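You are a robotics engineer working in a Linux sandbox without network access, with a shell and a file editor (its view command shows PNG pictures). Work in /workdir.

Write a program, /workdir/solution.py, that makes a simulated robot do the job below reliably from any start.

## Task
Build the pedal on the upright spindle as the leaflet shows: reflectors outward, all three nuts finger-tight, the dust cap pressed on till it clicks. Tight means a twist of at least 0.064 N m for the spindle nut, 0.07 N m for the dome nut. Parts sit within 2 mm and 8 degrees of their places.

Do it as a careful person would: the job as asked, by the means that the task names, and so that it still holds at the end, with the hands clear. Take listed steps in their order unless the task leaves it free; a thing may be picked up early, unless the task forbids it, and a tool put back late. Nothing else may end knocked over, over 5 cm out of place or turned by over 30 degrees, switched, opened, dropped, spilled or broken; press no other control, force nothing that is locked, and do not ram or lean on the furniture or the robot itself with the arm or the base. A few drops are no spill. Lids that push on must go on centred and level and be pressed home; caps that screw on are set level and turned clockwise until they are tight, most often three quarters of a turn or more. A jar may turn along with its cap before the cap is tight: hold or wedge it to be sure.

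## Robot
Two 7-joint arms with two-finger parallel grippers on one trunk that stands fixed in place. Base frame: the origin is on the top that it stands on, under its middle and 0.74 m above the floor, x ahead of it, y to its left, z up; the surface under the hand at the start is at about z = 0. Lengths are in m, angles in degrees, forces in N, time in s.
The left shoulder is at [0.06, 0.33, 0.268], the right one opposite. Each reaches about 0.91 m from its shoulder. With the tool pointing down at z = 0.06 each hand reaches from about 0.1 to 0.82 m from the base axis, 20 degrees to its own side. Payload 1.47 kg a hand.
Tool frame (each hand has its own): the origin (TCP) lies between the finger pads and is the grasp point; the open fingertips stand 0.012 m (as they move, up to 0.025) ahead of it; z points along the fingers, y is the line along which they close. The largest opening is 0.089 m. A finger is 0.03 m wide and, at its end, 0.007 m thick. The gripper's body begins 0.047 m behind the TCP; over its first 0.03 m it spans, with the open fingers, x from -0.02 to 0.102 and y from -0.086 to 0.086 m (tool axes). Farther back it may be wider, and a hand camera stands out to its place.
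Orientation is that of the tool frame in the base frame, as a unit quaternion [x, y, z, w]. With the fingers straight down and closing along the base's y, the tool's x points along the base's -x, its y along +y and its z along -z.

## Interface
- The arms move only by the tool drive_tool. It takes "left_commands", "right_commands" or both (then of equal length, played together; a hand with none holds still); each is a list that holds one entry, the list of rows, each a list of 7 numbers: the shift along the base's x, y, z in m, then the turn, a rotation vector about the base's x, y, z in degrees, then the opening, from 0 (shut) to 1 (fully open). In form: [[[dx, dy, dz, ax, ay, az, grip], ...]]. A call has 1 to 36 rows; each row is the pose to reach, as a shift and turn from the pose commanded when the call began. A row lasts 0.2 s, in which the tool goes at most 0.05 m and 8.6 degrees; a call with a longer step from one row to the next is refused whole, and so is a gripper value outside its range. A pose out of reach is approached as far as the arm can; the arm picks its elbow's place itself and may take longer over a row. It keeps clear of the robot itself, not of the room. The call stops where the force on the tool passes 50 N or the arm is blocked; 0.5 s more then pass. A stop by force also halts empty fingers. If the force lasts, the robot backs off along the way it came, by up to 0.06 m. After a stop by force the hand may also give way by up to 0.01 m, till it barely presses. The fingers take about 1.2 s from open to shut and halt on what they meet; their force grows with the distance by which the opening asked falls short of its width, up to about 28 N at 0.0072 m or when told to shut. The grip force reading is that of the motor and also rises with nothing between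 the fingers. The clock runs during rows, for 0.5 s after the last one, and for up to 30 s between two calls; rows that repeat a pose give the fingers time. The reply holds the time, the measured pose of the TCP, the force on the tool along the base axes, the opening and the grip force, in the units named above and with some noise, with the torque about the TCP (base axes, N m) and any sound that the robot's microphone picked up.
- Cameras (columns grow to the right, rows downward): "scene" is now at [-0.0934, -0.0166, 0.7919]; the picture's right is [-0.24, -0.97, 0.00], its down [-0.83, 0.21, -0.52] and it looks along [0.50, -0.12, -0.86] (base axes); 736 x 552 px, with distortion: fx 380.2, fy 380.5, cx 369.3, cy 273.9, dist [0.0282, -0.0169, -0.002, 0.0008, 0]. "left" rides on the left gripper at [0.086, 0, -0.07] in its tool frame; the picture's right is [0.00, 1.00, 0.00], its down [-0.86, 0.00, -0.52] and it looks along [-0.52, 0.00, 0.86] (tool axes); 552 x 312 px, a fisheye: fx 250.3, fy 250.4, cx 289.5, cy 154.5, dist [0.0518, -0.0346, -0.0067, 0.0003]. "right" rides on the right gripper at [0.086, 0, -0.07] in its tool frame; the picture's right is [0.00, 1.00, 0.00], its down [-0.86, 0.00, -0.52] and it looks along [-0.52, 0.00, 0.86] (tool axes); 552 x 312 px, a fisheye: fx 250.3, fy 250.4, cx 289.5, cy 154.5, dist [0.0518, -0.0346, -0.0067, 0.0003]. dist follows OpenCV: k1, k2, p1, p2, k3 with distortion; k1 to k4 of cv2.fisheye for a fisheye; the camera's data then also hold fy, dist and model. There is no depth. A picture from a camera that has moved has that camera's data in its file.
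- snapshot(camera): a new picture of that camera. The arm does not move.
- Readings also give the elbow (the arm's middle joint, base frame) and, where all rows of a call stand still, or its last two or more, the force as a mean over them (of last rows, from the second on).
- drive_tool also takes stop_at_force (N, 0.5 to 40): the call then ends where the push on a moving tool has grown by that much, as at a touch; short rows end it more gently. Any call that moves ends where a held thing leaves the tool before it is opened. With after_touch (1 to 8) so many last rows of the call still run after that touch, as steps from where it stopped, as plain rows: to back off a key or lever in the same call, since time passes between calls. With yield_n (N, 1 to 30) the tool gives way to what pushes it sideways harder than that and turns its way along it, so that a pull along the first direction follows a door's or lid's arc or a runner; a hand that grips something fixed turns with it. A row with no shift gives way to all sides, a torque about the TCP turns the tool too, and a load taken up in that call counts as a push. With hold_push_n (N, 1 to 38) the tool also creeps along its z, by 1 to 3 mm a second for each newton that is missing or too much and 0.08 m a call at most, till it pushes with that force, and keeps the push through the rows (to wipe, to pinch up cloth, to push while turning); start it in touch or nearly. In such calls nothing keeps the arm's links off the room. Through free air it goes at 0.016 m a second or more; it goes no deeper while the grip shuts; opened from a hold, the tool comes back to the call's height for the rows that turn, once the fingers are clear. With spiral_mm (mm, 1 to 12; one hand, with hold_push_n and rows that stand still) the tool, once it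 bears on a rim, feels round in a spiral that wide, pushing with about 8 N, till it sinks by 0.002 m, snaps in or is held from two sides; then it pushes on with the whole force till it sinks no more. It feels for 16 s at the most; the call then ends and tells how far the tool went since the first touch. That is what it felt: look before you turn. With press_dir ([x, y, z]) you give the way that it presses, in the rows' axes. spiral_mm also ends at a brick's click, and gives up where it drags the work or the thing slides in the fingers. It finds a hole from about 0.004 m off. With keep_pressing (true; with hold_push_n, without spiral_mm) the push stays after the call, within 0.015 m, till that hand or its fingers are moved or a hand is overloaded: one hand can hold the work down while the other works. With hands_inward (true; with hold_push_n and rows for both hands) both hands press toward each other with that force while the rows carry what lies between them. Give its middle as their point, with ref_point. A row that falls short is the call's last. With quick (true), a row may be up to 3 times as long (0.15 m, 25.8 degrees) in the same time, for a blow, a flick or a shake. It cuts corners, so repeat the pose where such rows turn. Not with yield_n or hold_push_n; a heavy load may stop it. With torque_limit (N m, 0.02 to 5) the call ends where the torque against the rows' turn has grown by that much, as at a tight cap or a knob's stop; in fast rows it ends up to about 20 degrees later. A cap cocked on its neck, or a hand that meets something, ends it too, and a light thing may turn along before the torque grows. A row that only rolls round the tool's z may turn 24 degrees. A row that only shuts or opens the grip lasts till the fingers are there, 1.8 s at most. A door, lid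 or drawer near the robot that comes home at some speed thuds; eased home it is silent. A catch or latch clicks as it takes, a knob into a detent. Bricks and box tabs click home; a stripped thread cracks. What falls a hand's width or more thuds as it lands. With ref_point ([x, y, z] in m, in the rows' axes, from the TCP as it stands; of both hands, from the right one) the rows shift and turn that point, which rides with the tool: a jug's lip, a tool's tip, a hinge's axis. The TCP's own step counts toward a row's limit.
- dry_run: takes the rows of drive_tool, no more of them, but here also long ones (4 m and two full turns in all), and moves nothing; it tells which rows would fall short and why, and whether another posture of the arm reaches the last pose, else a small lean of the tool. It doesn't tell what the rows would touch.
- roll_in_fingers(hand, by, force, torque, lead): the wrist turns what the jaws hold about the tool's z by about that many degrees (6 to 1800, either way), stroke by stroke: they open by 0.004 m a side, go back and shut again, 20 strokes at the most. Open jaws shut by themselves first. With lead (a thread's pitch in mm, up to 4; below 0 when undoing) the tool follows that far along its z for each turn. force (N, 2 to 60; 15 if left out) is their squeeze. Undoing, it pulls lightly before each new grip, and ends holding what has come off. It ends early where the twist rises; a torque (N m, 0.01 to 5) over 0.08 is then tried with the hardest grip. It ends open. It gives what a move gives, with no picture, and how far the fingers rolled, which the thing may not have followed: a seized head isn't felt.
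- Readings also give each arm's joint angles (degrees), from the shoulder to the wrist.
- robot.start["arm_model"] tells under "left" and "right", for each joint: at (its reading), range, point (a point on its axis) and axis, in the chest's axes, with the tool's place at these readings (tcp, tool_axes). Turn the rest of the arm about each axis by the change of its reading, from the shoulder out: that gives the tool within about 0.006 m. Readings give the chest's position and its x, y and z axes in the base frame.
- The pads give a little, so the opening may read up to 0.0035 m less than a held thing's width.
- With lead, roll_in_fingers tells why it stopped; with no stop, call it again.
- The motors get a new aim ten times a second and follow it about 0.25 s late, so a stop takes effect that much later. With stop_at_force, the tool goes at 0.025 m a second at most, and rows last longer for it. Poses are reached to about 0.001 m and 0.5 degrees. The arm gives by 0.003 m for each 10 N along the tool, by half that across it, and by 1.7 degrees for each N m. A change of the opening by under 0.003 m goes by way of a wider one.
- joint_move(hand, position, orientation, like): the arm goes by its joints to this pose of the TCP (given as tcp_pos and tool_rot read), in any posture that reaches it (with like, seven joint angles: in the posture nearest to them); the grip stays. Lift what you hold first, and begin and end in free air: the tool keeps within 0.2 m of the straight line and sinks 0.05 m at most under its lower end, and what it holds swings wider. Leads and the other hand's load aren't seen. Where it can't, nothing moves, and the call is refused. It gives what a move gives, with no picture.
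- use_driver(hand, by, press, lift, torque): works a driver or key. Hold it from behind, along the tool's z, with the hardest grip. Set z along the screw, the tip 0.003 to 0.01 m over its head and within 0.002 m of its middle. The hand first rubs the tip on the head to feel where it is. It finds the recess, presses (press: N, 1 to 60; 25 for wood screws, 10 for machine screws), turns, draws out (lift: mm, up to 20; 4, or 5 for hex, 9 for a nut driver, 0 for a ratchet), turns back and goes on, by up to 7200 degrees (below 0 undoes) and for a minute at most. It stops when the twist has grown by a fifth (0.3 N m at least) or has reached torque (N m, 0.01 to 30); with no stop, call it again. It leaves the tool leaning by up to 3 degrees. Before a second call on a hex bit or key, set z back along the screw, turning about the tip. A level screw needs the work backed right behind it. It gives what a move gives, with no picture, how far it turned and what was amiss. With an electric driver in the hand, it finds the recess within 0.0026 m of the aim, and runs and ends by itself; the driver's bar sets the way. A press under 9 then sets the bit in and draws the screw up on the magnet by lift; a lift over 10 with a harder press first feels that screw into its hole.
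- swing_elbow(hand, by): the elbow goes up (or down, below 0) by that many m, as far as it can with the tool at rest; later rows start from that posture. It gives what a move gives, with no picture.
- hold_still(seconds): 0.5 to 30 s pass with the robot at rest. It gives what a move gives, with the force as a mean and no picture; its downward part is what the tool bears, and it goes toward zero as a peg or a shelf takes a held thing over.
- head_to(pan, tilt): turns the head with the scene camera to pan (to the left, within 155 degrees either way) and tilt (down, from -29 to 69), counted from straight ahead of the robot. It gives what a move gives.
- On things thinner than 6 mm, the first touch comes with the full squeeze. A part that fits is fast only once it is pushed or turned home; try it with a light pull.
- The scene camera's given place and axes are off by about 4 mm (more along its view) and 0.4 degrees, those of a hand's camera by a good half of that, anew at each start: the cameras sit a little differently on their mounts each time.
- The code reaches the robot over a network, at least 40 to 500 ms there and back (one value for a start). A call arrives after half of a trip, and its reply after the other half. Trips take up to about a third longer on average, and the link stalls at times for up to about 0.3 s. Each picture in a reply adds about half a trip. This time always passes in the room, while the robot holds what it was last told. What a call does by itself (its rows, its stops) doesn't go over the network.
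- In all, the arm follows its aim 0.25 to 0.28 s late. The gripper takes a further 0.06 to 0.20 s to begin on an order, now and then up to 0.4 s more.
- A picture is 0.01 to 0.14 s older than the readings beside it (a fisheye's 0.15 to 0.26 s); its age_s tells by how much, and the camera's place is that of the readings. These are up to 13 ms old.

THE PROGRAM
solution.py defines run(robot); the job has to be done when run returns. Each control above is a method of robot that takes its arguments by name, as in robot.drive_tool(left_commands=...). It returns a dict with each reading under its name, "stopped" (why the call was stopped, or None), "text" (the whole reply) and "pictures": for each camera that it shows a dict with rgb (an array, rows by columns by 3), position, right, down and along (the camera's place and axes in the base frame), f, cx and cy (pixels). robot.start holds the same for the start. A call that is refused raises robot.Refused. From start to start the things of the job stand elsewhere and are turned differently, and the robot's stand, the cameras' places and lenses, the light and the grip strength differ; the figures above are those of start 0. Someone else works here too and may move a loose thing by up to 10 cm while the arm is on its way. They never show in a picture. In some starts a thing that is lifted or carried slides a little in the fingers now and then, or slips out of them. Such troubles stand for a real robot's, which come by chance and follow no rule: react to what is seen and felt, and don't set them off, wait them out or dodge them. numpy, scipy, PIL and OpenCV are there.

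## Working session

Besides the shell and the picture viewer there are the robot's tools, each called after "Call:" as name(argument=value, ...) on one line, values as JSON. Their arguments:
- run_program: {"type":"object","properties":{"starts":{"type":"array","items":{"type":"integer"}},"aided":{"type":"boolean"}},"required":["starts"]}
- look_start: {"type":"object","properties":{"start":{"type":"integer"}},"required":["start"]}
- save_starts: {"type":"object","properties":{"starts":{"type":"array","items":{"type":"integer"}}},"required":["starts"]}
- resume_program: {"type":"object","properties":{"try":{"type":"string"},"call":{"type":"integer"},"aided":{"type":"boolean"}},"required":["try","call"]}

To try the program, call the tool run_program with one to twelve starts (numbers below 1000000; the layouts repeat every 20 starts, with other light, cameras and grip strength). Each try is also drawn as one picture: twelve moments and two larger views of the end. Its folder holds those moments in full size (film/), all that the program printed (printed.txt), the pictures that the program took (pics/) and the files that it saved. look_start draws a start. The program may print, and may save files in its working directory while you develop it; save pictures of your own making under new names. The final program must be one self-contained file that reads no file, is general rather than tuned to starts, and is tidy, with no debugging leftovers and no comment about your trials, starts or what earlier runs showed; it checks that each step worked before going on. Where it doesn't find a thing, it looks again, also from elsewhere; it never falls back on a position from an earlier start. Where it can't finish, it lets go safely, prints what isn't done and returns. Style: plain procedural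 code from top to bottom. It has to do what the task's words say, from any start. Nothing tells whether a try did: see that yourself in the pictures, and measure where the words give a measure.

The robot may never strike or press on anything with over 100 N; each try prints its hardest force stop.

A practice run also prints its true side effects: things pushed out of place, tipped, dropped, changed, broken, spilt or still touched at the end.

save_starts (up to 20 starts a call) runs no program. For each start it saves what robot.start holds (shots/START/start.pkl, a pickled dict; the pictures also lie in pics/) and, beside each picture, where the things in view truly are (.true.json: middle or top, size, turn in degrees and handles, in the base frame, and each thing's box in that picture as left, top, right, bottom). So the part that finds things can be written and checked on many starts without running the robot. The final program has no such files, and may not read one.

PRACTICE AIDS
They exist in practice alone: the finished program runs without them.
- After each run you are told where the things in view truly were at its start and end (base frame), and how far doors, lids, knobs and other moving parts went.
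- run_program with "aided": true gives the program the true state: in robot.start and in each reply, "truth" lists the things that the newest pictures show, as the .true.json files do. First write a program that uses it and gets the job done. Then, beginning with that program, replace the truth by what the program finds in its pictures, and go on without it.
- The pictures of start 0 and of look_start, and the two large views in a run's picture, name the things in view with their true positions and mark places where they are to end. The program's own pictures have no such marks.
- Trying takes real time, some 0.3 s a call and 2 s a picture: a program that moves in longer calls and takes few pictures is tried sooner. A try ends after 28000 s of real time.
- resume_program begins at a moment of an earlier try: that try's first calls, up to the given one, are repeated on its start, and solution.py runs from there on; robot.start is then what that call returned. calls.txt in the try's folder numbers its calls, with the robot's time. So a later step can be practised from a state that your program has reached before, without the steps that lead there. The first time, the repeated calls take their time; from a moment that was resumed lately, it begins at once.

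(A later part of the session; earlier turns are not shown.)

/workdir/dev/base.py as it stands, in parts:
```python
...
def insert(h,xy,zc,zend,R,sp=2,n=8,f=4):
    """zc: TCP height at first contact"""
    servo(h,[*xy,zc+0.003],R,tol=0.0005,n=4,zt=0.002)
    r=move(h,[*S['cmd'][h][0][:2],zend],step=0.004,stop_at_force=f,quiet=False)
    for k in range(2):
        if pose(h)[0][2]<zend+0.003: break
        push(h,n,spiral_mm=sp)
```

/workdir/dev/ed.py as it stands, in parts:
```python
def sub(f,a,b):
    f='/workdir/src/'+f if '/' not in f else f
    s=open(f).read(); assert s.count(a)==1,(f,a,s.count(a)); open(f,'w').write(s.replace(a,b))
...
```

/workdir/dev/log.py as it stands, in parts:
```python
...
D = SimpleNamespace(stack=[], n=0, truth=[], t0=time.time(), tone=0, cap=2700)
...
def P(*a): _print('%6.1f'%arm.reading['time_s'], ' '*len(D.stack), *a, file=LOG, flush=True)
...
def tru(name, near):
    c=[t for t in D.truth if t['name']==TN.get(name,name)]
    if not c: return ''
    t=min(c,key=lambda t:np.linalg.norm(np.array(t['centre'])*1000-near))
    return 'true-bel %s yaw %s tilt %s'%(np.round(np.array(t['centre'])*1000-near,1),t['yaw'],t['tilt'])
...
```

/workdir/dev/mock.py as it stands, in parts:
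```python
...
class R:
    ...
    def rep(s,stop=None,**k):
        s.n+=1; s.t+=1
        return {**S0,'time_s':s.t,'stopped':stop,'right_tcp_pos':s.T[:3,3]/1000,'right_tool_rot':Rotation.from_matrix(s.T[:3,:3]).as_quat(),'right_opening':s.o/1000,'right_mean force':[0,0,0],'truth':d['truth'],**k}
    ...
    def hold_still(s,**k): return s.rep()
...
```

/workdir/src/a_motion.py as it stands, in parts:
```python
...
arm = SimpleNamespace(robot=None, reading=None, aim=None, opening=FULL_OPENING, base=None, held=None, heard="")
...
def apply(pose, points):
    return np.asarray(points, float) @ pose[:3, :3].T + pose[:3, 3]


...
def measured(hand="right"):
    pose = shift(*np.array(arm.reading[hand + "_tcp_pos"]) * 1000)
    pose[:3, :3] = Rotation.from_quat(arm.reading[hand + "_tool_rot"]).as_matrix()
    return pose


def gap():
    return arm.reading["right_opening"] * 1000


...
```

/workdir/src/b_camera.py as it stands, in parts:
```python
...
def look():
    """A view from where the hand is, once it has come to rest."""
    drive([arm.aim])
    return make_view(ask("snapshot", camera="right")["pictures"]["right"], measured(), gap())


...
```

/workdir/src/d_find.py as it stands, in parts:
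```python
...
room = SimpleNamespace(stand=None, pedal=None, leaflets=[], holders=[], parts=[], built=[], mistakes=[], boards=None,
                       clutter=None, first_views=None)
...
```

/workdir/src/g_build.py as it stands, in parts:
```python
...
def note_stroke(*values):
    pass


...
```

```bash
cd /workdir; cat src/g_build.py
```

```text
# ---------------------------------------------------------------- the pedal

TUBE_TOP, ROD_TOP, TREAD_LENGTH, SLOT_MIDDLE, FLANGE_LIP = 119.5, 117.5, 62.0, 8.45, 2.6
SEAT_HEIGHTS = {"large bearing": 36.0, "barrel": 36.0, "small bearing": 115.5, "washer": 120.7, "spindle nut": 122.6,
                "tread": 46.5, "reflector": 46.5, "end plate": 108.5, "dome nut": 111.0, "dust cap": 116.0}
SEAT_RADII = {"tread": ROD_RADIUS, "dome nut": ROD_RADIUS, "reflector": ROD_RADIUS + SLOT_MIDDLE}
CARRY_HEIGHT = SPINDLE_TOP + 22
NUT_TORQUE = 0.12
SEATED = 1.4
# For pushing a part down: the fingers' opening and yaws, how far outward of the part's middle they press, and the force.
PUSHES = {"small bearing": (10.5, ACROSS, 0, 8), "washer": (10.5, ACROSS, 0, 5), "tread": (8, ACROSS, 0, 10),
          "reflector": (0, ALONG, 3.5, 8), "end plate": (23, ACROSS, 0, 10), "dome nut": (0, ALONG, 0, 3),
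          "dust cap": (0, ACROSS, 0, 20)}


def seat_of(name, side=0):
    """Where a part belongs in the pedal's frame, whose x runs along the flange."""
    return turn(z=180 * side) @ shift(SEAT_RADII.get(name, 0.0), 0, SEAT_HEIGHTS[name])


def upright(pose):
    return shift(*pose[:3, 3]) @ turn(z=bearing(pose[:3, 0]))


def see_pedal(views, parts):
    """Measures, by these of its parts, how the pedal has turned on the spindle and how it leans in its play."""
    large = [(part.kind.shape, part.seat) for part in parts if part.kind.name in ("barrel", "tread", "end plate")]
    if not large:
        return
    shape, centred = joined(large), shift(*room.stand[:3, 3]) @ turn(z=bearing(room.pedal[:3, 0]))
    for turns in (np.arange(-6, 7, 2), np.arange(-90, 90, 3)):
        match, pose = best_match(views, shape, [centred @ turn(z=more) for more in turns], level_moves(1, 1))
        if match > 0.3:
            break
    room.pedal = fit(views, shape, lambda x, y, *lean: shift(x, y) @ about(centred[:3, 3] + 40 * UP, turn(*lean)) @ pose,
                     [0.3, 0.3, 0.5, 0.5, 5], (3, 2, 1.5, 1.2))


def tone_shown(views, sort, pose):
    """How strongly the sort's tone shows at the pose, in the view that shows it best."""
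    points = apply(pose, [sort.shape.edges[:, 0] * [scale, scale, 1] for scale in np.arange(0.5, 1, 0.1)])
    return max(np.percentile(sample(view.colour, project(view, points)) @ sort.tone[0], 92) for view in views)


def feel_seat(part):
    """Like see_seat, by the height at which the fingertips meet something."""
    part.raised = push_down(part)
    part.pose = room.pedal @ part.seat @ shift(z=part.raised)
    return part.raised > -2.4


def see_seat(part, count=2):
    """Looks for a part at its seat or stuck above it; notes its pose, and how far it is raised and turned."""
    sort = part.kind
    views = views_of(apply(room.pedal @ part.seat, UP * height_of(sort)), count, 50)
    others = [other for other in room.built if other is not part]
    see_pedal(views, others + [part])
    if sort.shape is DOME_NUT:
        return feel_seat(part)
    place = room.pedal @ part.seat
    blockers = solids_at(STAND_DETAIL, room.stand) + [planes for other in others
                                                      for planes in solids_at(other.kind.shape, room.pedal @ other.seat)]
    turns = np.arange(-40, 41, 10) if sort.rests[0].period in (60, 360) else [0]
    raises = np.outer(np.arange(-0.5, min(SPINDLE_TOP + 1 - part.seat[2, 3], 72), 0.5), UP)
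    rough = best_match(views, sort.shape, [place @ turn(z=yaw) for yaw in turns], raises, blockers)[1]
    part.pose = refit(views, sort.shape, rough, blockers, rise=1)
    if sort.shape is TREAD:
        part.pose = right_way_round(views, part.pose, blockers)
    part.raised, part.turned = part.pose[2, 3] - place[2, 3], bearing((inverse(place) @ part.pose)[:3, 0])
    part.match = edge_match(views, sort.shape, part.pose, blockers=blockers)[0] / sort.usual_match
    return part.match > 0.5 and tone_shown(views, sort, part.pose) > 0.8


# ---------------------------------------------------------------- putting a part on

def foot_of_held():
    return (measured() @ arm.held.in_hand)[:3, 3]


def holding_at(point, yaw):
    """The hand's pose that has the held part upright with its foot at the point."""
    return shift(*point) @ turn(z=yaw) @ inverse(arm.held.in_hand)


def carry_over(place, yaws):
    """Brings the held part over a place, turned there by the handiest of the yaws; returns its bearing."""
    outward = (place[:3, 3] - room.stand[:3, 3]) * [1, 1, 0]
    options = []
    for yaw in bearing(place[:3, 0]) + np.array(yaws):
        pose = holding_at([*place[:2, 3], CARRY_HEIGHT], yaw)
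        options.append(SimpleNamespace(pose=pose, yaw=yaw, then=[], cost=pose[:3, 2] @ outward / 3))
    best = safest(obstacles(), options, lambda option: gap(), 1)
    if best is None:
        raise Trouble(f"the hand can't bring the {arm.held.kind.name} to its place")
    travel(best.pose)
    see_held(look())
    return best.yaw


def come_over(entry, yaw):
    go(holding_at(entry + 8 * UP, yaw), 10)
    see_held(look())
    go(holding_at(entry + 2 * UP, yaw), 4)


def find_way_in(entry, yaw, depth=3.0, force=2.0, twists=(0,), tries=40):
    """Sets the held part's foot lightly on spots ever farther round the entry, till it sinks in by that depth."""
    drift = np.zeros(3)
    for attempt in range(tries):
        spot = entry + heading(137.5 * attempt) * 0.22 * np.sqrt(attempt)
        above = holding_at(spot - drift + 1.6 * UP, yaw + twists[attempt % len(twists)])
        drive([shift(z=above[2, 3] - arm.aim[2, 3]) @ arm.aim, above])
        if attempt % 8 == 7:
            see_held(look())
        feel_down(depth + 3 + 0.3 * force, force, 0.4)
        miss = foot_of_held() - spot
        if miss[2] < -depth:
            return
        drift += 0.3 * miss * [1, 1, 0] - 0.1 * drift
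    raise Trouble(f"the {arm.held.kind.name} finds no way on")


def enter(entry, yaw, **options):
    come_over(entry, yaw)
    find_way_in(entry, yaw, **options)


def side_force():
    drive([arm.aim] * 3)
    return np.array(arm.reading["right_mean force"]) * [1, 1, 0]


def slide_down(end):
    """Lowers the held part till its foot is at end; where it catches, it feels round in a spiral for the way on."""
    middle, caught = foot_of_held(), 0
    for _ in range(20):
        left = foot_of_held()[2] - end
        if left < 1:
            return
        if feel_down(left - 4, 5, 3) if left > 7 and not caught else feel_down(min(left + 0.3, 7), 5, 0.6):
            foot = foot_of_held()
            if foot[2] < end + 2:
                return
            caught += 1
            middle = middle + 0.1 * side_force()
            way = middle + 0.45 * np.sqrt(caught - 1) * heading(137.5 * caught) - foot
            drive([shift(z=1.5) @ arm.aim, shift(*way[:2], 1.5) @ arm.aim])
        elif caught:
            middle, caught = foot_of_held(), 0
    if foot_of_held()[2] > end + 8:
        raise Trouble(f"the {arm.held.kind.name} sticks on its way down")


def slide_fingers_to(level):
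    """Lowers the held part till the fingertips are at that level."""
    slide_down(foot_of_held()[2] + level - apply(measured(), hand_points(round(gap())))[:, 2].min())


def leave_on():
    """Lets go, and lifts the hand clear of the pedal."""
    let_go()
    lowest = apply(arm.aim, hand_points(round(arm.opening)))[:, 2].min()
    rise(max(5.0, SPINDLE_TOP + 22 - lowest), 10)


def thread_on_spindle(sort, yaws, force):
    """Fetches a part and brings it onto the spindle's tip; returns its bearing."""
    fetch(sort)
    yaw = carry_over(room.stand @ turn(z=90), yaws)
    enter(apply(room.stand, UP * SPINDLE_TOP), yaw, force=force)
    go(holding_at([*room.stand[:2, 3], foot_of_held()[2]], yaw))
    return yaw


# ---------------------------------------------------------------- working on what is on

def lower_to(pose, opening):
    """Comes down on a pose with the fingers at that opening; tells whether they touched something."""
    set_opening(opening)
    start = shift(z=max(0.0, SPINDLE_TOP + 22 + tip_length(opening) - pose[2, 3])) @ pose
    travel(hover(obstacles(), start, opening))
    return feel_down(arm.aim[2, 3] - pose[2, 3], 4, 2)


def push_down(part, force=None):
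    """Presses on a part with the fingertips on both sides of what it slides on; returns how far it is over its seat."""
    opening, yaws, outward, usual_force = PUSHES[part.kind.name]
    top = apply(room.pedal @ part.seat, [outward, 0, height_of(part.kind)])
    poses = [hand_pose(top + UP * tip_length(opening), bearing(room.pedal[:3, 0]) + yaw) for yaw in yaws]
    lower_to(min(poses, key=wrist_cost), opening)
    press(force or usual_force, 10)
    raised = measured()[2, 3] - tip_length(opening) - top[2]
    ease_off(SPINDLE_TOP + 30 - top[2])
    return raised


def push_home(part):
    if push_down(part) > SEATED:
        raise Trouble(f"the {part.kind.name} doesn't go down to its seat")


def take_hold(sort, pose):
    """Grips a part that is on the spindle or on a rod."""
    resting = SimpleNamespace(pose=upright(pose), rest=sort.rests[0])
    grip = min(grips_for(resting, resting.rest.holds), key=lambda grip: wrist_cost(grip.pose))
    if lower_to(grip.pose, grip.width + FINGER_ROOM):
        raise Trouble(f"a finger met something beside the {sort.name}")
    set_opening(0)


def turn_by(sort, pose, angle):
    take_hold(sort, pose)
    go(about(pose[:3, 3], turn(z=angle)) @ arm.aim)
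    leave_on()


def shake_barrel(pose):
    """Leads the barrel round in its play, so that it and its bearings drop into each other, and leaves it centred."""
    take_hold(KINDS["barrel"], pose)
    centred = shift(*(room.stand[:3, 3] - apply(pose, UP * 68))[:2]) @ arm.aim
    drive([shift(*heading(angle) * min(0.9, (900 - angle) / 300)) @ centred for angle in range(0, 901, 45)])
    leave_on()


# ---------------------------------------------------------------- the steps

def fit_large_bearing(part):
    """It slides the last of its way, which is too long for the fingers."""
    thread_on_spindle(part.kind, ALL_ROUND, 4)
    slide_down(68)
    leave_on()


def mend_large_bearing(part):
    """Nothing: the barrel takes it along to its seat."""


def fit_barrel(part):
    yaw = thread_on_spindle(part.kind, ACROSS, 3)
    slide_down(part.seat[2, 3])
    settle(holding_at([*room.stand[:2, 3], foot_of_held()[2] + 0.3], yaw), apply(arm.held.in_hand, UP * 30), 0.3)
    room.pedal = shift(*room.stand[:3, 3]) @ turn(z=yaw)
    leave_on()


def mend_barrel(part):
    shake_barrel(part.pose)


def fit_small_bearing(part):
    thread_on_spindle(part.kind, ALL_ROUND, 5)
    slide_fingers_to(TUBE_TOP + 0.5)
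    leave_on()
    mend_small_bearing(part)


def mend_small_bearing(part):
    for _ in range(4):
        if push_down(part) < SEATED:
            return
        shake_barrel(room.pedal @ seat_of("barrel"))
    raise Trouble("the small bearing doesn't go into the barrel")


def fit_washer(part):
    thread_on_spindle(part.kind, ALL_ROUND, 2)
    slide_fingers_to(TUBE_TOP + 1.5)
    leave_on()


def fit_spindle_nut(part):
    fetch(part.kind)
    entry = apply(room.stand, UP * SPINDLE_TOP)
    come_over(entry, carry_over(room.stand, ALL_ROUND))
    feel_down(5, 2.5, 0.4)
    for _ in range(8):
        miss = (entry - foot_of_held()) * [1, 1, 0]
        if np.linalg.norm(miss) < 0.7:
            break
        drive([shift(z=2) @ arm.aim, shift(*0.5 * miss + 2 * UP) @ arm.aim])
        feel_down(5, 2.5, 0.4)
    too_high = measured()[2, 3] - tip_length(gap()) - foot_of_held()[2] - 1
    if too_high > 1:
        arm.held = None
        drive([arm.aim] + [shift(z=-too_high) @ arm.aim] * 3, [gap() + 4] * 3 + [0])
    tighten_spindle_nut()


def mend_spindle_nut(part):
    take_hold(part.kind, shift(*room.stand[:2, 3] - part.pose[:2, 3]) @ part.pose)
    tighten_spindle_nut()


def tighten_spindle_nut():
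    arm.held = None
    for _ in range(6):
        arm.reading = ask("roll_in_fingers", hand="right", by=1800, lead=1.25, force=15, torque=NUT_TORQUE)
        arm.aim, arm.opening = measured(), gap()
        if arm.reading["stopped"] or gap() < 18:
            break
    if "torque asked for" not in (arm.reading["stopped"] or "") or gap() < 18:
        raise Trouble("the spindle nut didn't come tight")
    rise(30, 10)


def fit_tread(part):
    place = room.pedal @ part.seat
    fetch(part.kind, place=shift(z=CARRY_HEIGHT - place[2, 3]) @ upright(place))
    yaw = carry_over(place, [0])
    enter(apply(place, UP * (ROD_TOP - part.seat[2, 3])), yaw, force=3)
    slide_down(part.seat[2, 3])
    if foot_of_held()[2] > part.seat[2, 3] + 1.2:
        find_way_in(apply(place, UP * FLANGE_LIP), yaw, 1.4, 4, (0, -2.5, 2.5, -5, 5), 10)
    leave_on()


def is_askew(part):
    return part.kind.shape is TREAD and abs(part.turned) > 4


def mend_tread(part):
    """A tread that has turned a little stands on a lip of the flange."""
    if part.raised < 2 * FLANGE_LIP or is_askew(part):
        turn_by(part.kind, part.pose, -part.turned)
    if part.raised > 1:
        push_home(part)


def check_tread(tread):
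    """Squares a built tread if it has turned on its rod."""
    for _ in range(3):
        if not see_seat(tread, 3) or not is_askew(tread):
            return
        turn_by(tread.kind, tread.pose, -tread.turned)
    see_seat(tread, 3)


def fit_reflector(part):
    tread = next(other for other in room.built if other.kind.shape is TREAD and other.seat[0, 3] * part.seat[0, 3] > 0)
    check_tread(tread)
    place = tread.pose @ shift(SLOT_MIDDLE)
    fetch(part.kind)
    enter(apply(place, UP * TREAD_LENGTH), carry_over(place, ACROSS))
    slide_fingers_to(ROD_TOP + 1.5)
    leave_on()


def fit_end_plate(part):
    for tread in [other for other in room.built if other.kind.shape is TREAD]:
        check_tread(tread)
    fetch(part.kind)
    enter(apply(room.pedal, UP * TUBE_TOP), carry_over(room.pedal @ part.seat, ACROSS), depth=4.5, force=3,
          twists=(0, 0.8, -0.8))
    slide_down(part.seat[2, 3])
    leave_on()
    push_home(part)


def stroke_for(seat):
    """The hand's yaw in the middle of a stroke, and the nut's offset in the fingers that keeps them off the barrel."""
    place = room.pedal @ seat
    outward = bearing(place[:3, 0])
    return min([(outward, 8), (outward + 180, -8)], key=lambda way: abs(wrist_roll_at(hand_pose(place[:3, 3], way[0]))))


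def on_dome_nut(foot, yaw, offset):
    """The hand's pose with the nut between its fingertips."""
    return hand_pose(foot + UP * (2.5 + tip_length(12)), yaw) @ shift(-offset)


def fit_dome_nut(part):
    place = room.pedal @ part.seat
    middle, offset = stroke_for(part.seat)
    start = middle + 60 - bearing(place[:3, 0]) - hand_yaw(inverse(fetch(part.kind, offset).in_hand))
    enter(apply(place, UP * (ROD_TOP - part.seat[2, 3])), carry_over(place, [start]), depth=1.3, force=2.5)
    tighten_dome_nut(foot_of_held(), middle, offset)


def mend_dome_nut(part):
    middle, offset = stroke_for(part.seat)
    if lower_to(on_dome_nut(part.pose[:3, 3], middle + 60, offset), 17):
        raise Trouble("a finger met something beside the dome nut")
    set_opening(0)
    tighten_dome_nut(part.pose[:3, 3].copy(), middle, offset)


def tighten_dome_nut(foot, middle, offset):
    """Turns the gripped nut by a third of a turn a stroke, till it has withstood the torque twice running."""
    arm.held, stops = None, 0
    for stroke in range(32):
        step = 4 if stops else 8
        sweep = [about(foot, turn(z=-angle)) @ arm.aim for angle in range(step, 121, step)]
        stop = drive(sweep, torque_limit=NUT_TORQUE, **({"hold_push_n": 2} if stroke < 3 else {}))
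        if gap() < 9:
            raise Dropped("the fingers lost the dome nut")
        stops = stops + 1 if "torque grew" in (stop or "") else 0
        turned = wrap(middle + 60 - hand_yaw(measured()))
        note_stroke(stroke, stop, foot)
        if stops > 1 and turned < 45:
            set_opening(16)
            return rise(40, 10)
        foot[2] = max(foot[2] - 0.8 * turned / 360, SEAT_HEIGHTS["dome nut"] - 0.5)
        back = between_yaws(middle + 60 - turned, middle + 60)
        poses = [arm.aim] + [on_dome_nut(foot, yaw, offset) for yaw in [*back, back[-1], back[-1]]]
        drive(poses, [16] * (len(poses) - 1) + [0])
    raise Trouble("the dome nut didn't come tight")


def between_yaws(start, end):
    return np.linspace(start, end, int(abs(end - start) / 8) + 2)[1:]


def note_stroke(*values):
    pass


def fit_dust_cap(part):
    across = -hand_yaw(inverse(fetch(part.kind).in_hand))
    yaw = carry_over(room.pedal, [across, across + 180])
    come_over(apply(room.stand, UP * SPINDLE_TOP), yaw)
    arm.heard = ""
    slide_down(TUBE_TOP + 1)
    find_way_in(apply(room.stand, UP * TUBE_TOP), yaw, 1.2, 4)
    leave_on()
    mend_dust_cap(part)


def mend_dust_cap(part):
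    for force in (None, 36):
        if push_down(part, force) < SEATED and "snap" in arm.heard:
            return
    raise Trouble("the dust cap didn't click home")


STEPS = [("large bearing", 0, fit_large_bearing, mend_large_bearing), ("barrel", 0, fit_barrel, mend_barrel),
         ("small bearing", 0, fit_small_bearing, mend_small_bearing), ("washer", 0, fit_washer, push_home),
         ("spindle nut", 0, fit_spindle_nut, mend_spindle_nut),
         ("tread", 0, fit_tread, mend_tread), ("tread", 1, fit_tread, mend_tread),
         ("reflector", 0, fit_reflector, push_home), ("reflector", 1, fit_reflector, push_home),
         ("end plate", 0, fit_end_plate, push_home),
         ("dome nut", 0, fit_dome_nut, mend_dome_nut), ("dome nut", 1, fit_dome_nut, mend_dome_nut),
         ("dust cap", 0, fit_dust_cap, mend_dust_cap)]


def carry_out(name, side, fit_it, mend):
    """Fits a part and checks it at its seat; mends or repeats what has gone wrong."""
    part = SimpleNamespace(kind=KINDS[name], seat=seat_of(name, side))
    action, mended = fit_it, 0
    for _ in range(7):
        trouble = None
        try:
            if not room.built:
                clear_round_spindle()
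            action(part)
        except Trouble as why:
            print(f"Trying again: {why}.")
            trouble = why
            free_hand()
            if action is fit_it and not isinstance(why, Missing) and is_on_table(part.kind):
                continue
        mended += not trouble and action is mend
        if not see_seat(part) and not see_seat(part, 4) and (trouble or is_on_table(part.kind)):
            if isinstance(trouble, Missing):
                raise trouble
            action = fit_it
        elif not trouble and (mended > 1 or part.raised < SEATED + 0.6 * mended and not is_askew(part)):
            room.built.append(part)
            return
        else:
            action = mend
    raise Trouble(f"the {name} could not be fitted")


def square_pedal():
    """Turns the finished pedal back along the stand."""
    plate = next(part for part in room.built if part.kind.shape is END_PLATE)
    for _ in range(3):
        angle = wrap(bearing(room.stand[:3, 1]) - bearing(room.pedal[:3, 0]), 180)
        if abs(angle) < 3:
            return
        turn_by(plate.kind, room.pedal @ plate.seat, angle)
        see_seat(plate)


def park_left_hand():
    start = measured("left")
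    poses = between(start, hand_pose([250, 450, 350], 30))
    arm.reading = ask("drive_tool", left_commands=[rows_for(start, poses, [FULL_OPENING] * len(poses))])


def run(robot):
    arm.robot, arm.reading, arm.held = robot, robot.start, None
    arm.aim, arm.opening = measured(), FULL_OPENING
    arm.base = np.array(robot.start["arm_model"]["right"]["point"][0]) * 1000
    try:
        park_left_hand()
        survey()
        for step in STEPS:
            carry_out(*step)
        square_pedal()
        print("The pedal is built.")
    except Trouble as why:
        left = ", ".join(name for name, *_ in STEPS[len(room.built):]) or "squaring the pedal"
        print(f"Not done: {left}, because {why}.")
        if room.stand is not None:
            free_hand()
    ease_off(max(5.0, SURVEY_HEIGHT - arm.aim[2, 3]))
```

```bash
cd /workdir; cat dev/log.py dev/inject.py dev/mock.py dev/lib.py; ls dev; ls; ls runs 2>/dev/null | tail -20
```

```text
# ======================================================== DEV LOGGING
import pickle, time, copy, traceback, os
np.set_printoptions(linewidth=220, suppress=True, precision=1)
D = SimpleNamespace(stack=[], n=0, truth=[], t0=time.time(), tone=0, cap=2700)
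TN={'end plate':'pedal end plate','barrel':'pedal barrel','tread':'rubber tread','reflector':'amber reflector','washer':'brass washer'}
_print=print
LOG=open('log.txt','w')
def P(*a): _print('%6.1f'%arm.reading['time_s'], ' '*len(D.stack), *a, file=LOG, flush=True)
def print(*a): P('PRINT',*a); _print('%.0f'%arm.reading['time_s'],*a,flush=True)
def tru(name, near):
    c=[t for t in D.truth if t['name']==TN.get(name,name)]
    if not c: return ''
    t=min(c,key=lambda t:np.linalg.norm(np.array(t['centre'])*1000-near))
    return 'true-bel %s yaw %s tilt %s'%(np.round(np.array(t['centre'])*1000-near,1),t['yaw'],t['tilt'])
def mid(shape,pose): return apply(pose,(shape.corners.min(0)+shape.corners.max(0))/2)
def heldinfo():
    h=arm.held
    if not h: return ''
    p=measured()@h.in_hand
    return 'foot %s %s'%(p[:3,3],tru(h.kind.name,mid(h.kind.shape,p)))
class Spy:
    def __init__(s,r): s.r=r; s.start=r.start; s.Refused=r.Refused
    def __getattr__(s,n):
        def f(**k):
            if time.time()-D.t0>D.cap: raise SystemError('dev time cap')
            r=getattr(s.r,n)(**k)
            if r.get('truth'): D.truth=r['truth']
            if n=='snapshot': D.pic=r['pictures']['right']
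            elif n=='dry_run':
                if 'right hand would fall short' in r: P('   dry:',r['right hand would fall short'][:130])
            else:
                extra={a:b for a,b in r.items() if not a.startswith(('left','right','chest','head','text','time','truth','pict','stopped','arm_model'))}
                opts={a:b for a,b in k.items() if not a.endswith('commands') and a not in('hand','press_dir')}
                if r['stopped'] or extra or 'hold_push_n' in k or n!='drive_tool' or getattr(D,'verbose',0):
                    old=arm.reading; before=measured()[:3,3]; arm.reading=r
                    P('  >',n if n!='drive_tool' else '',opts,(r['stopped'] or '').replace('(right hand): the force on the tool changed','force').replace('stopped in ','')[:(13 if 'force on the tool changed' in (r['stopped'] or '') else 90)],extra or '','z %.1f'%measured()[2,3],'side',(measured()[:3,3]-before)[:2],'F',r['right_ft_force'],'T',r['right_wrist_torque'],'gap %.1f'%gap(),heldinfo())
                    arm.reading=old
            return r
        return f
def plain(p): return dict(kind=p.kind.name,rest=[r is getattr(p,'rest',p.kind.rests[0]) for r in p.kind.rests].index(True),**{k:getattr(p,k) for k in('pose','seat','in_hand','gap') if hasattr(p,k)},point=p.grip.point if hasattr(p,'grip') else None)
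def wrapf(name,after=None,show=True):
    f=globals()[name]
    def g(*a,**k):
        if show: P(name,*[x for x in a if isinstance(x,(str,int,float))])
        D.stack.append(name)
        try: r=f(*a,**k)
        except Trouble as e: P('TROUBLE',e) if not getattr(e,'said',0) else 0; e.said=1; raise
        finally: D.stack.pop()
        if after: after(r,*a,**k)
        return r
    g.__name__=name
    globals()[name]=g
def after_look(v):
    pickle.dump(dict(pic=D.pic,tool=v.tool,gap=v.opening,stack=list(D.stack),mount=camera.mount,offset=camera.offset,level=0.0,table=camera.table_colour,truth=D.truth,time=arm.reading['time_s'],
        held=plain(arm.held) if arm.held else None,parts=[plain(p) for p in room.parts],built=[plain(p) for p in room.built],stand=room.stand,pedal=room.pedal,leaflets=room.leaflets,holders=[(s is PEG,p) for s,p,o in room.holders]),open('view%03d.pkl'%D.n,'wb'))
    D.n+=1
wrapf('look',after_look,False)
def restno(p): return ['','L','L2'][[r is p.rest for r in p.kind.rests].index(True)]
def after_survey(r):
    P('mount',camera.mount[:3,3],'offset',camera.offset,'stand',room.stand[:3,3],'yaw %.1f'%bearing(room.stand[:3,0]),'leaflets',len(room.leaflets),'real %d cpu %d'%(time.time()-D.t0,time.process_time()))
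    P('; '.join('%s %d %d %.2f %s'%(p.kind.name,*middle_of(p)[:2],p.match,restno(p)) for p in room.parts))
    pickle.dump((room.boards,room.clutter),open('maps%03d.pkl'%D.n,'wb'))
wrapf('survey',after_survey)
wrapf('take_stock',after_survey)
_drive=drive
def drive(poses,openings=None,**k):
    was=arm.opening; r=_drive(poses,openings,**k)
    if openings and openings[-1]==0 and was>0 and 'pick' in D.stack: P('  shut gap %.1f'%gap(),'z %.1f'%measured()[2,3],r or '',arm.reading['right_gripper_force'])
    return r
wrapf('look_closely',lambda r,p:P(' close',p.kind.name,'views',D.n-(len(r) if r else 3),'n',len(r or ()),'NOT THERE' if not r else '',middle_of(p),'yaw %.0f'%bearing(p.pose[:3,0]),restno(p),'tilt %.0f'%np.degrees(np.arccos(min(1,(p.pose@inverse(p.rest.pose))[2,2]))),'match %.2f'%p.match,tru(p.kind.name,middle_of(p))),False)
wrapf('best_grip',lambda g,*a:P(' grip',None if g is None else 'yaw %.0f lean %.0f point %s roll %.0f clear %s'%(hand_yaw(g.pose),hand_lean(g.pose),g.point,wrist_roll_at(g.pose),clearances(obstacles(a[0]),apply(g.pose,load_points(g.width+FINGER_ROOM))))),False)
wrapf('pick',lambda r,*a:P(' picked gap %.1f'%gap(),'lean',turn_between(a[0].rest.pose,turn(z=-bearing((a[0].pose@inverse(a[0].rest.pose))[:3,0]))@a[0].pose)[:2],heldinfo()),False)
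_ts=tone_shown
def tone_shown(*a): D.tone=_ts(*a); return D.tone
wrapf('see_seat',lambda r,p,count=2:P(' seat view',D.n-count,p.kind.name,'THERE' if r else 'ABSENT','pedal %.1f'%bearing(room.pedal[:3,0]),apply(room.pedal,[0,0,119])[:2]-room.stand[:2,3],'match %.2f tone %.2f raised %.1f turned %.1f off'%(getattr(p,'match',0),D.tone,p.raised,getattr(p,'turned',0)),(inverse(room.pedal@p.seat)@p.pose)[:2,3],tru(p.kind.name,mid(p.kind.shape,p.pose))),False)
_sh=see_held
def see_held(v):
    old=arm.held.in_hand; m=_sh(v); new=arm.held.in_hand
    P('  held view',D.n-1,'%.2f'%m,'d',new[:3,3]-old[:3,3],'rot',turn_between(old,new),heldinfo()); return m
wrapf('find_way_in',lambda r,p,*a,**k:P(' in',foot_of_held()-p,heldinfo()),False)
wrapf('slide_down',lambda r,*a,**k:P(' slid',heldinfo()),False)
wrapf('push_down',lambda r,*a:P(' pushed %.1f'%r))
for n in ('search','put_down','drag','square_pedal','turn_by','shake_barrel','free_hand','clear_round_spindle'): wrapf(n)
for n in [n for n in globals() if n.startswith(('fit_','mend_'))]: wrapf(n)
STEPS=[(a,c,globals()[f.__name__],globals()[m.__name__]) for a,c,f,m in STEPS]
def note_stroke(k,stop,axis):
    if k%6==0 or stop:
        T=arm.reading['right_wrist_torque'];F=arm.reading['right_ft_force']; g=gap()
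        if D.truth: look()
        P('  stroke',k,'axis',axis,'F',F,'T',T,'gap %.1f'%g,tru('dome nut',axis),'| barrel',tru('barrel',apply(room.pedal,[0,0,77.7])))
_run=run
def run(robot):
    try: _run(Spy(robot))
    except Exception: print(traceback.format_exc()[-900:])
    print('END real %d cpu %d'%(time.time()-D.t0,time.process_time()))

# ======================================================== DEV: let each part fall once on its way
D.dropped=set(); D.rng=np.random.default_rng()
_travel=travel
def travel(goal):
    import inspect
    key=len(room.built)
    if arm.held and inspect.stack()[1].function=='carry_over' and key not in D.dropped and (not SKIP or key not in SKIP):
        D.dropped.add(key)
        poses=route(obstacles(),goal)
        far=[i for i,p in enumerate(poses) if np.linalg.norm((p-goal)[:2,3])>25] or [0]
        k=int(D.rng.integers(1,max(far)+2)); name=arm.held.kind.name; g=gap(); arm.held=None
        poses=poses[:k+3]
        drive(poses,[0]*min(k-1,len(poses)-1)+[g+14]*(len(poses)-min(k-1,len(poses)-1)))
        P('INJECT',name,'at',measured()[:3,3])
        raise Dropped('dropped '+name)
    return _travel(goal)
SKIP=()
_carry=carry_out
def carry_out(name,side,*a):
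    n=len(room.built)
    try: _carry(name,side,*a)
    except Trouble as e:
        print('STEP FAILED',name,e,[ (t['centre'],t['yaw'],t['tilt']) for t in D.truth if t['name']==TN.get(name,name)])
        if name in('barrel','tread','end plate'): raise
        free_hand(); room.built.append(SimpleNamespace(kind=KINDS[name],seat=seat_of(name,side)))
_ts2=take_stock
def take_stock():
    seen={}; l=globals()['look']
    def lk():
        v=l()
        for t in D.truth:
            if t['name'] in [TN.get(k,k) for k in KINDS] and np.hypot(*(np.array(t['centre'][:2])*1000-room.stand[:2,3]))>1 : seen[t['name'],tuple(t['centre'])]=t
        return v
    globals()['look']=lk
    try: _ts2()
    finally: globals()['look']=l
    name=STEPS[len(room.built)][0]
    P('TRUTH',[(np.round(np.array(t['centre'])*1000),t['yaw'],t['tilt']) for t in seen.values() if t['name']==TN.get(name,name)])
# control-flow smoke test: kinematic robot, vision stubbed
import sys,os,glob,pickle
os.makedirs('/tmp/mock',exist_ok=True); os.chdir('/tmp/mock')
exec(open('/workdir/solution.py').read().replace('def run(robot):','def run(robot):',1))
d=pickle.load(open('/workdir/runs/018_start0/view021.pkl','rb')); S0=pickle.load(open('/workdir/shots/0/start.pkl','rb'))
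def mk(x): k=KINDS[x['kind']]; return SimpleNamespace(kind=k,rest=k.rests[0],pose=x['pose'] if not x['rest'] else shift(*x['pose'][:2,3]),match=1)
class R:
    Refused=RuntimeError
    def __init__(s):
        s.start=S0; s.T=shift(*np.array(S0['right_tcp_pos'])*1000)@turn(y=180); s.o=89; s.t=0; s.n=0; s.tight=0; s.told=89
    def rep(s,stop=None,**k):
        s.n+=1; s.t+=1
        return {**S0,'time_s':s.t,'stopped':stop,'right_tcp_pos':s.T[:3,3]/1000,'right_tool_rot':Rotation.from_matrix(s.T[:3,:3]).as_quat(),'right_opening':s.o/1000,'right_mean force':[0,0,0],'truth':d['truth'],**k}
    def drive_tool(s,right_commands=None,**k):
        if not right_commands: return s.rep()
        rows=np.array(right_commands[0]); assert 1<=len(rows)<=36
        prev=np.zeros(7)
        for r in rows:
            a=np.linalg.norm(turn_between(turn(*prev[3:6]),turn(*r[3:6])))
            assert np.linalg.norm(r[:3]-prev[:3])<=0.05*(3 if k.get('quick') else 1) and a<=8.6*(3 if k.get('quick') else 1),(r,prev); prev=r
        r=rows[-1]; p=s.T[:3,3]+r[:3]*1000; s.T=turn(*r[3:6])@s.T; s.T[:3,3]=p
        o=r[6]*89; pre=max(rows[:,6]*89) or s.told
        s.o=o if o>0 else s.o if pre==0 else 11 if round(pre) in (16,17) else max(pre-FINGER_ROOM,0); s.told=o
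        if 'torque_limit' in k:
            s.tight+=1
            if s.tight%22 in(0,21):
                s.T=s.T@turn(z=-rows[-1][5]*-1*0)  ; p=s.T[:3,3].copy(); s.T=turn(*-r[3:6]*0.9)@s.T; s.T[:3,3]=p
                return s.rep('the torque grew',right_wrist_torque=[0,0,0.12])
        return s.rep(**({'heard':'snap'} if k.get('hold_push_n',0)>15 else {}))
    def dry_run(s,**k): assert len(k['right_commands'][0])<=36; return {}
    def hold_still(s,**k): return s.rep()
    def snapshot(s,camera):
        c=s.T@inverse(d['tool'])@shift(*np.array(d['pic']['position'])*1000); A=s.T[:3,:3]@d['tool'][:3,:3].T
        return s.rep(pictures={'right':{**d['pic'],'position':c[:3,3]/1000,**{k:A@d['pic'][k] for k in('right','down','along')}}})
    def roll_in_fingers(s,**k): s.o=21; s.T[2,3]-=8; return s.rep('the twist at the wrist rose to the torque asked for',**{'fingers rolled':900})
def survey():
    camera.table_colour=d['table']; room.stand=room.pedal=d['stand']; room.leaflets=d['leaflets']; room.parts=[mk(x) for x in d['parts']]
    room.boards,room.clutter=pickle.load(open('/workdir/runs/018_start0/maps.pkl','rb'))
_fit=fit
def fit(views,shape,placed,spreads,*a,**k): return placed(*np.zeros(len(spreads)))
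def edge_match(views,shape,pose,moves=np.zeros((1,3)),blockers=()):
    return 0.7-0.01*np.linalg.norm(moves,axis=1)
def examine(views,sort,way,spot,angle,reach=5):
    p=min([p for p in room.parts if p.kind is sort],key=lambda p:np.linalg.norm(middle_of(p)[:2]-spot))
    return SimpleNamespace(kind=sort,rest=way,pose=p.pose,match=1.0*(way is sort.rests[0]))
def tone_shown(*a): return 1
_pd=push_down
def push_down(*a): _pd(*a); return 0
def develop(view): view.open_sight=np.ones(view.rgb.shape[:2],np.float32)
r=R()
if len(sys.argv)>1:
    import cProfile,pstats; cProfile.run('run(r)','/tmp/prof'); pstats.Stats('/tmp/prof').sort_stats('cumtime').print_stats(28)
else: run(r)
print('calls',r.n)
import glob,pickle,sys,os,time
from PIL import Image
from scipy.optimize import least_squares
exec(''.join(open(f).read() for f in sorted(glob.glob('/workdir/src/*.py'))))
def save(name,im,sc=1):
    im=np.clip(im,0,255).astype('uint8')
    if sc!=1: im=cv2.resize(im,None,fx=sc,fy=sc,interpolation=cv2.INTER_CUBIC if sc>1 else cv2.INTER_AREA)
    Image.fromarray(im).save('/workdir/pics/'+name+'.png')
def tile(ims,cols):
    ims=[np.repeat(i[...,None],3,2) if i.ndim==2 else i for i in ims]
    h=max(i.shape[0] for i in ims);w=max(i.shape[1] for i in ims)
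    ims=[np.pad(i,((0,h-i.shape[0]+2),(0,w-i.shape[1]+2),(0,0))) for i in ims]
    while len(ims)%cols: ims.append(ims[0]*0)
    return np.vstack([np.hstack(ims[i:i+cols]) for i in range(0,len(ims),cols)])
import json
def dataset(s,n=None):
    d=pickle.load(open(glob.glob(f'/workdir/runs/01[56]_start{s}/survey.pkl')[0],'rb'))
    camera.table_colour=None; camera.mount=np.eye(4); camera.offset=np.zeros(3)
    if 'arm' in globals(): arm.base=np.array([60.,-330,0])
    V=[make_view(*o) for o in d['pics'][:n]]
    learn_table_colour(V[:15])
    for v in V[15:]: develop(v)
    T={}
    for c in('scene','left','right'):
        for t in json.load(open(f'/workdir/shots/{s}/pics/000_{c}.true.json'))['things']: T[(t['name'],tuple(np.round(t['centre'],2)))]=t
    for t in d['truth']: T[(t['name'],tuple(np.round(t['centre'],2)))]=t
    return V,list(T.values())
def overlay(v,things,centre,w=60,px=300,blockers=()):
    """upright crop round centre (w mm wide) with the shapes' edges"""
    c=eye(v); d=np.array(centre,float)-c; D=np.linalg.norm(d); d/=D
    r=np.cross(d,[0,0,1]); r/=np.linalg.norm(r); u=np.cross(r,d)
    s=np.linspace(-w/2,w/2,px)
    im=sample(v.rgb,project(v,np.array(centre)+s[None,:,None]*r-s[:,None,None]*u),cv2.INTER_CUBIC)
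    im=np.ascontiguousarray(((im.clip(0,255)/255.)**0.7*255).astype('uint8'))
    for shape,pose in things:
        n,_,_,o=seen_edges(v,shape,pose,blockers)
        q=apply(pose,shape.edges[n,0])-c; q=q*(D/(q@d))[:,None]
        for a,b,oo in zip((q@r/w+.5)*(px-1),(.5-q@u/w)*(px-1),o): cv2.circle(im,(int(a*16),int(b*16)),13,(255,0,0) if oo else (0,255,0),-1,cv2.LINE_AA,4)
    return im.astype(float)
def rv(P): return Rotation.from_matrix(P[:3,:3]).as_rotvec(degrees=True)
def subshape(shape,test):
    return SimpleNamespace(edges=shape.edges[test(*shape.edges[:,0].T)],solids=shape.solids)
def dims(V,shape,P,test,c=(0,0,0),iso=False,usez=True,reaches=(2.5,2,1.5,1.2),blockers=()):
    sub=subshape(shape,test); out=[0]
    ext=np.ptp(sub.edges[:,0],axis=0)
    def placed(a,b,z):
        if iso: b=a*ext[1]/ext[0]
        out[0]=(ext[0]+a,ext[1]+b,z*usez)
        return P@shift(*c)@shift(z=z*usez)@np.diag([1+a/ext[0],1+b/ext[1],1,1])@shift(*-np.array(c))
    fit(V,sub,placed,[9,9,9],reaches,blockers); return out[0]
def mkpart(d):
    k=KINDS[d['kind']]; return SimpleNamespace(**{**d,'kind':k,'rest':k.rests[d['rest']]})
def loadview(run,n):
    d=pickle.load(open(glob.glob(f'/workdir/runs/{run}/view{n:03d}.pkl')[0],'rb'))
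    camera.mount,camera.table_colour,arm.level=d['mount'],d['table'],d['level']; camera.offset=d.get('offset',np.zeros(3))+UP*d['level']; arm.base=np.array([60.,-330,0])
    room.stand,room.pedal,room.leaflets=d['stand'],d['pedal'],d['leaflets']
    room.parts=[mkpart(p) for p in d['parts']]; room.built=[mkpart(p) for p in d['built']]; arm.held=mkpart(d['held']) if d['held'] else None
    v=make_view(d['pic'],d['tool'],d['gap']); v.d=d
    return v
np.set_printoptions(linewidth=220,suppress=True,precision=2)
def loadstate(run,n):
    global proven_route
    v=loadview(run,n); arm.aim=v.tool; arm.opening=v.opening
    f=[f for f in sorted(glob.glob(f'/workdir/runs/{run}/maps*.pkl')) if int(f[-7:-4])<=n][-1]
    room.boards,room.clutter=pickle.load(open(f,'rb'))
    room.holders=[]
    for peg,p in v.d.get('holders',[]):
        own=[q for q in room.parts if np.linalg.norm(q.pose[:2,3]-p[:2,3])<3]
        room.holders.append((PEG if peg else REFLECTOR_HOLDER,p,own[0] if own else 0))
    arm.reading={'right_tcp_pos':v.tool[:3,3]/1000,'right_tool_rot':Rotation.from_matrix(v.tool[:3,:3]).as_quat(),'right_joint angles':[0]*7,'right_opening':v.opening/1000}
    proven_route=lambda *a:True
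    return v
def nearpart(x,y): return min(room.parts,key=lambda p:np.linalg.norm(middle_of(p)[:2]-(x,y)))
def showmaps(p,r=60):
    m=obstacles(p); c=cells(middle_of(p)); sl=np.s_[c[0]-r:c[0]+r,c[1]-r:c[1]+r]
    return [cv2.resize(np.sqrt(h[sl][::-1,::-1])*22,(360,360),interpolation=0) for h in (m[0][0],m[1][0])]
def loadlayout(s):
    global proven_route
    d=pickle.load(open(f'/workdir/data/state{s}.pkl','rb'))
    room.parts=[mkpart(p) for p in d['parts']]; room.built=[]; room.boards,room.clutter=d['boards'],d['clutter']; room.stand=room.pedal=d['stand']; room.leaflets=d['leaflets']
    room.holders=[]; arm.base=np.array([60.,-330,0]); arm.held=None
    for peg,p in d['holders']:
        own=[q for q in room.parts if np.linalg.norm(q.pose[:2,3]-p[:2,3])<3]
        room.holders.append((PEG if peg else REFLECTOR_HOLDER,p,own[0] if own else 0))
    T=hand_pose([350,-300,300],0); arm.aim=T; arm.opening=89
    arm.reading={'right_tcp_pos':T[:3,3]/1000,'right_tool_rot':Rotation.from_matrix(T[:3,:3]).as_quat(),'right_joint angles':[0,0,0,0,0,0,-175+wrap(bearing(T[:3,3]-arm.base))*0],'right_opening':0.089}
    proven_route=lambda *a:True
ba.py
base.py
cal0.npy
cam.py
crop.py
drops.py
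dropset.py
e1.py
e10.py
e11.py
e12.py
e13.py
e2.py
e3.py
e4.py
e5.py
e6.py
e7.py
e8.py
e9.py
ed.py
fit.py
inject.py
last.sh
lib.py
log.py
m_parts.py
m_stand.py
mk.sh
mock.py
mont.py
nutset.py
pv.py
s1.py
show.sh
stand0.json
standrough.py
sum.py
t1.py
t10.py
t11.py
t12.py
t13.py
t14.py
t15.py
t16.py
t17.py
t18.py
t19.py
t2.py
t20.py
t21.py
t22.py
t23.py
t24.py
t25.py
t3.py
t30.py
t31.py
t32.py
t33.py
t34.py
t35.py
t36.py
t37.py
t38.py
t39.py
t4.py
t40.py
t41.py
t42.py
t43.py
t44.py
t45.py
t46.py
t47.py
t48.py
t5.py
t50.py
t51.py
t52.py
t53.py
t54.py
t55.py
t56.py
t57.py
t6.py
t7.py
t8.py
t9.py
x1.py
bak
data
dev
log.txt
pics
runs
shots
solution.py
src
start0
027_start4
027_start8
028_start0
028_start2
028_start4
028_start8
029_start20
029_start24
029_start28
029_start8
030_start12
030_start19
030_start3
030_start9
031_start3
031_start5
031_start7
031_start9
032_start7
032_start9
```

```bash
cd /workdir; export OMP_NUM_THREADS=1 OPENBLAS_NUM_THREADS=1; cat dev/ed.py dev/sum.py dev/show.sh dev/t15.py; python3 - <<'E'
import sys; sys.path.insert(0,'dev')
from ed import *
sub('g_build.py',"        note_stroke(stroke, stop, foot)\n","")
sub('g_build.py',"def note_stroke(*values):\n    pass\n\n\n","")
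s=open('dev/log.py').read()
a=s.index('def note_stroke'); b=s.index('_run=run')
s=s[:a]+'''_drive2=drive
def drive(poses,openings=None,**k):
    r=_drive2(poses,openings,**k)
    if 'torque_limit' in k:
        D.strokes=getattr(D,'strokes',0)+1
        if r or D.strokes%8==0:
            T=arm.reading['right_wrist_torque'];F=arm.reading['right_ft_force']; g=gap(); axis=apply(measured(),[0,0,20])
            if D.truth: look()
            P('  stroke',D.strokes,'F',F,'T',T,'gap %.1f'%g,tru('dome nut',axis),'| barrel',tru('barrel',apply(room.pedal,[0,0,77.7])))
    return r
'''+s[b:]
open('dev/log.py','w').write(s)
s=open('dev/mock.py').read()
s=s.replace("    def hold_still(s,**k): return s.rep()\n","    def hold_still(s,**k): return s.rep()\n    def swing_elbow(s,**k): return s.rep()\n")
open('dev/mock.py','w').write(s)
E
dev/mk.sh dev/log.py; time python3 dev/mock.py | tail
```

```text
def sub(f,a,b):
    f='/workdir/src/'+f if '/' not in f else f
    s=open(f).read(); assert s.count(a)==1,(f,a,s.count(a)); open(f,'w').write(s.replace(a,b))
def cut(f,a,b,new):
    """replace from the start of a up to (not including) b"""
    f='/workdir/src/'+f if '/' not in f else f
    s=open(f).read(); assert s.count(a)==1,(f,a,s.count(a)); i=s.index(a); j=s.index(b,i+1) if b else len(s); open(f,'w').write(s[:i]+new+s[j:])
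import sys,re
for r in sys.argv[1:]:
    print('==',r); n=0; line=''
    for l in open(f'/workdir/runs/{r}/log.txt'):
        w=l.split()
        if len(w)<2: continue
        if w[1].startswith('fit_'):
            if line: print(line)
            line='%s %s:'%(w[0].split('.')[0],w[1][4:]); n=0
        elif w[1]=='>' and 'stop_at_force' in l: n+=1
        elif w[1]=='picked': n=0
        elif w[1]=='in': line+=' in%d'%n; n=0
        elif w[1]=='slid': line+=' sl%d'%n; n=0
        elif w[1]=='seat':
            m=re.search(r'view \d+ (.*) (THERE|ABSENT) pedal (\S+).*match (\S+) tone (\S+) raised (\S+) turned (\S+)',l)
            line+=' [%s%s p%s m%s t%s r%s%s]'%(m[1][:3],'' if m[2]=='THERE' else ' ABSENT',m[3].split('.')[0],m[4],m[5][:3],m[6],' y'+m[7] if m[1]=='tread' else '')
        elif w[1] in('TROUBLE',): line+=' !'+' '.join(w[2:])[:50]+'@'+w[0].split('.')[0]
        elif w[1]=='close' and ('NOT' in l or ' L' in l): line+=' close:'+('NOT' if 'NOT' in l else 'L')
        elif w[1].startswith('mend_') or w[1] in('search','put_down','push_down','turn_by','shake_barrel','take_stock','drag','INJECT','square_pedal'): line+=' '+w[1]
        elif 'torque grew' in l: line+=' T'
        elif 'heard' in l: line+=' '+re.search(r"'heard': '([^']*)'",l)[1]
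        elif w[1]=='held':
            m=re.search(r'd \[([^\]]*)\] rot \[([^\]]*)\]',l); d=[float(x) for x in m[1].split()]; q=[float(x) for x in m[2].split()]
            if max(map(abs,d))>1.5 or max(map(abs,q))>2: line+=' SLIDE%s%s'%(d,q)
    print(line)
#!/bin/bash
# show.sh run_start from to
awk -v a=${2:-0} -v b=${3:-99999} '($1+0>=a && $1+0<=b) || $1+0==0' /workdir/runs/$1/log.txt | sed -e 's/  */ /g' -e 's/\[ /[/g' -e "s/{'stop_at_force': \([0-9.]*\)}/f\1/" -e 's/true-bel/tb/' -e 's/ force b* *z/ z/' | cut -c1-${4:-190}
exec(open('/workdir/dev/lib.py').read())
np.set_printoptions(linewidth=200,suppress=True)
N={'end plate':'pedal end plate','barrel':'pedal barrel','tread':'rubber tread','reflector':'amber reflector','washer':'brass washer'}
for s in map(int,sys.argv[1:]):
    V,T=dataset(s); camera.mount,room.stand,room.leaflets=pickle.load(open(f'/workdir/data/cal{s}.pkl','rb')); room.pedal=room.stand
    for v in V: develop(v)
    room.parts=[]; room.holders=[]; t0=time.time()
    find_parts(V,SEARCH_LOW,SEARCH_HIGH,KINDS.values()); t1=time.time()
    line=''
    for p in room.parts:
        m=middle_of(p); t=min([t for t in T if t['name']==N.get(p.kind.name,p.kind.name)],key=lambda t:np.linalg.norm(m-np.array(t['centre'])*1000))
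        d=np.linalg.norm(m-np.array(t['centre'])*1000); ly=p.rest is not p.kind.rests[0]
        dy=wrap(bearing(p.pose[:3,0])-t['yaw'],p.rest.period) if p.rest.period and not ly else 0
        line+=' %s %.1f%s%s%s'%(p.kind.name[:3],p.match,' d%d'%d if d>3 else '',' L' if ly else '',' y%d'%dy if abs(dy)>5 else '')


    print(s,len(room.parts),line,round(t1-t0),round(time.time()-t1),flush=True)
2235 solution.py
1185 The pedal is built.
1187 END real 45 cpu 45
1187 calls 1187
real	0m46.726s
user	0m42.985s
sys	0m3.115s
```

```bash
cd /workdir; python3 dev/sum.py 031_start5 031_start7 | cut -c1-200; tail -3 runs/031_start5/printed.txt; wc -l runs/031_start5/calls.txt; ls runs/031_start5/view* | wc -l; df -h /workdir | tail -1
```

```text
== 031_start5
103 large_bearing: in0 sl0 [lar p-0 m1.36 t2.1 r-0.2]
191 barrel: in0 sl1 [bar p90 m1.22 t1.4 r-0.3]
256 small_bearing: in0 sl0 mend_small_bearing push_down [sma p90 m0.73 t1.5 r3.0] mend_small_bearing push_down [sma p89 m0.82 t1.6 r0.3]
333 washer: in2 sl0 [was p90 m1.25 t1.6 r0.1]
388 spindle_nut: [spi p89 m0.92 t1.7 r0.7]
580 tread: in0 sl0 [tre p89 m0.90 t2.3 r-0.7 y1.5]
637 tread: put_down in1 sl2 [tre p88 m0.95 t2.3 r-0.3 y-0.1]
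741 reflector: [tre p89 m0.95 t2.3 r-0.8 y0.8] in4 sl2 [ref p88 m1.16 t1.8 r-0.6]
816 reflector: [tre p89 m0.97 t2.4 r-0.5 y0.7] in9 sl2 [ref p89 m1.15 t1.9 r-0.1]
909 end_plate: [tre p88 m1.06 t2.2 r-0.5 y1.1] [tre p89 m1.03 t2.4 r-0.9 y0.0] put_down in3 sl1 push_down [end p87 m0.84 t1.5 r-0.7]
1036 dome_nut: in1 T T push_down [dom p76 m0.00 t1.5 r-0.7]
1271 dome_nut: in3 T T push_down [dom p67 m0.00 t1.5 r-0.9]
1518 dust_cap: put_down sl2 in1 snap mend_dust_cap push_down [dus p66 m0.78 t1.7 r1.6] mend_dust_cap push_down [dus p66 m0.77 t1.7 r1.7] square_pedal turn_by [end p89 m0.75 t1.3 r-0.9]
== 031_start7
100 large_bearing: in0 sl0 [lar p0 m1.27 t2.1 r0.1]
186 barrel: in0 sl1 [bar p-89 m1.19 t1.4 r0.0]
254 small_bearing: in0 sl0 mend_small_bearing push_down shake_barrel push_down [sma p-89 m0.97 t1.9 r3.3] mend_small_bearing push_down [sma p-90 m0.83 t1.9 r-0.1]
361 washer: in1 sl0 [was p-90 m1.21 t1.7 r-0.2]
416 spindle_nut: [spi p-90 m0.92 t1.7 r-0.0]
606 tread: in0 sl2 [tre p-92 m0.91 t2.3 r-0.6 y1.2]
672 tread: close:L SLIDE[1.7, -0.0, -1.9][-0.0, 8.7, -0.1] put_down close:L put_down in0 sl7 [tre p-92 m1.03 t2.2 r-0.6 y-1.0]
835 reflector: [tre p-92 m0.99 t2.3 r-1.0 y1.8] in0 sl0 [ref p-91 m1.16 t1.4 r-1.4]
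897 reflector: [tre p-92 m0.93 t2.4 r-0.6 y0.1] in0 sl0 [ref p-92 m1.03 t1.5 r-1.0]
959 end_plate: [tre p-92 m1.06 t2.3 r-0.7 y2.6] [tre p-92 m1.04 t2.0 r-0.9 y0.3] !the hand fell short@1006 in0 sl0 push_down [end p-92 m0.78 t1.4 r-0.6]
1076 dome_nut: !a finger met something beside the dome nut@1120 !a finger met something beside the dome nut@1166 put_down in1 T T push_down [dom p-98 m0.00 t1.4 r-0.7]
1480 dome_nut: put_down in2 T T push_down [dom p-103 m0.00 t1.4 r-0.8]
1767 dust_cap: sl3 in1 mend_dust_cap push_down snap [dus p-103 m0.78 t1.8 r-0.2] square_pedal turn_by [end p-90 m0.81 t1.6 r-1.1]
1693 The pedal is built.
1698 END real 1576 cpu 116
1171 runs/031_start5/calls.txt
188
/dev/vda        252G  7.6G   74G  10% /
```

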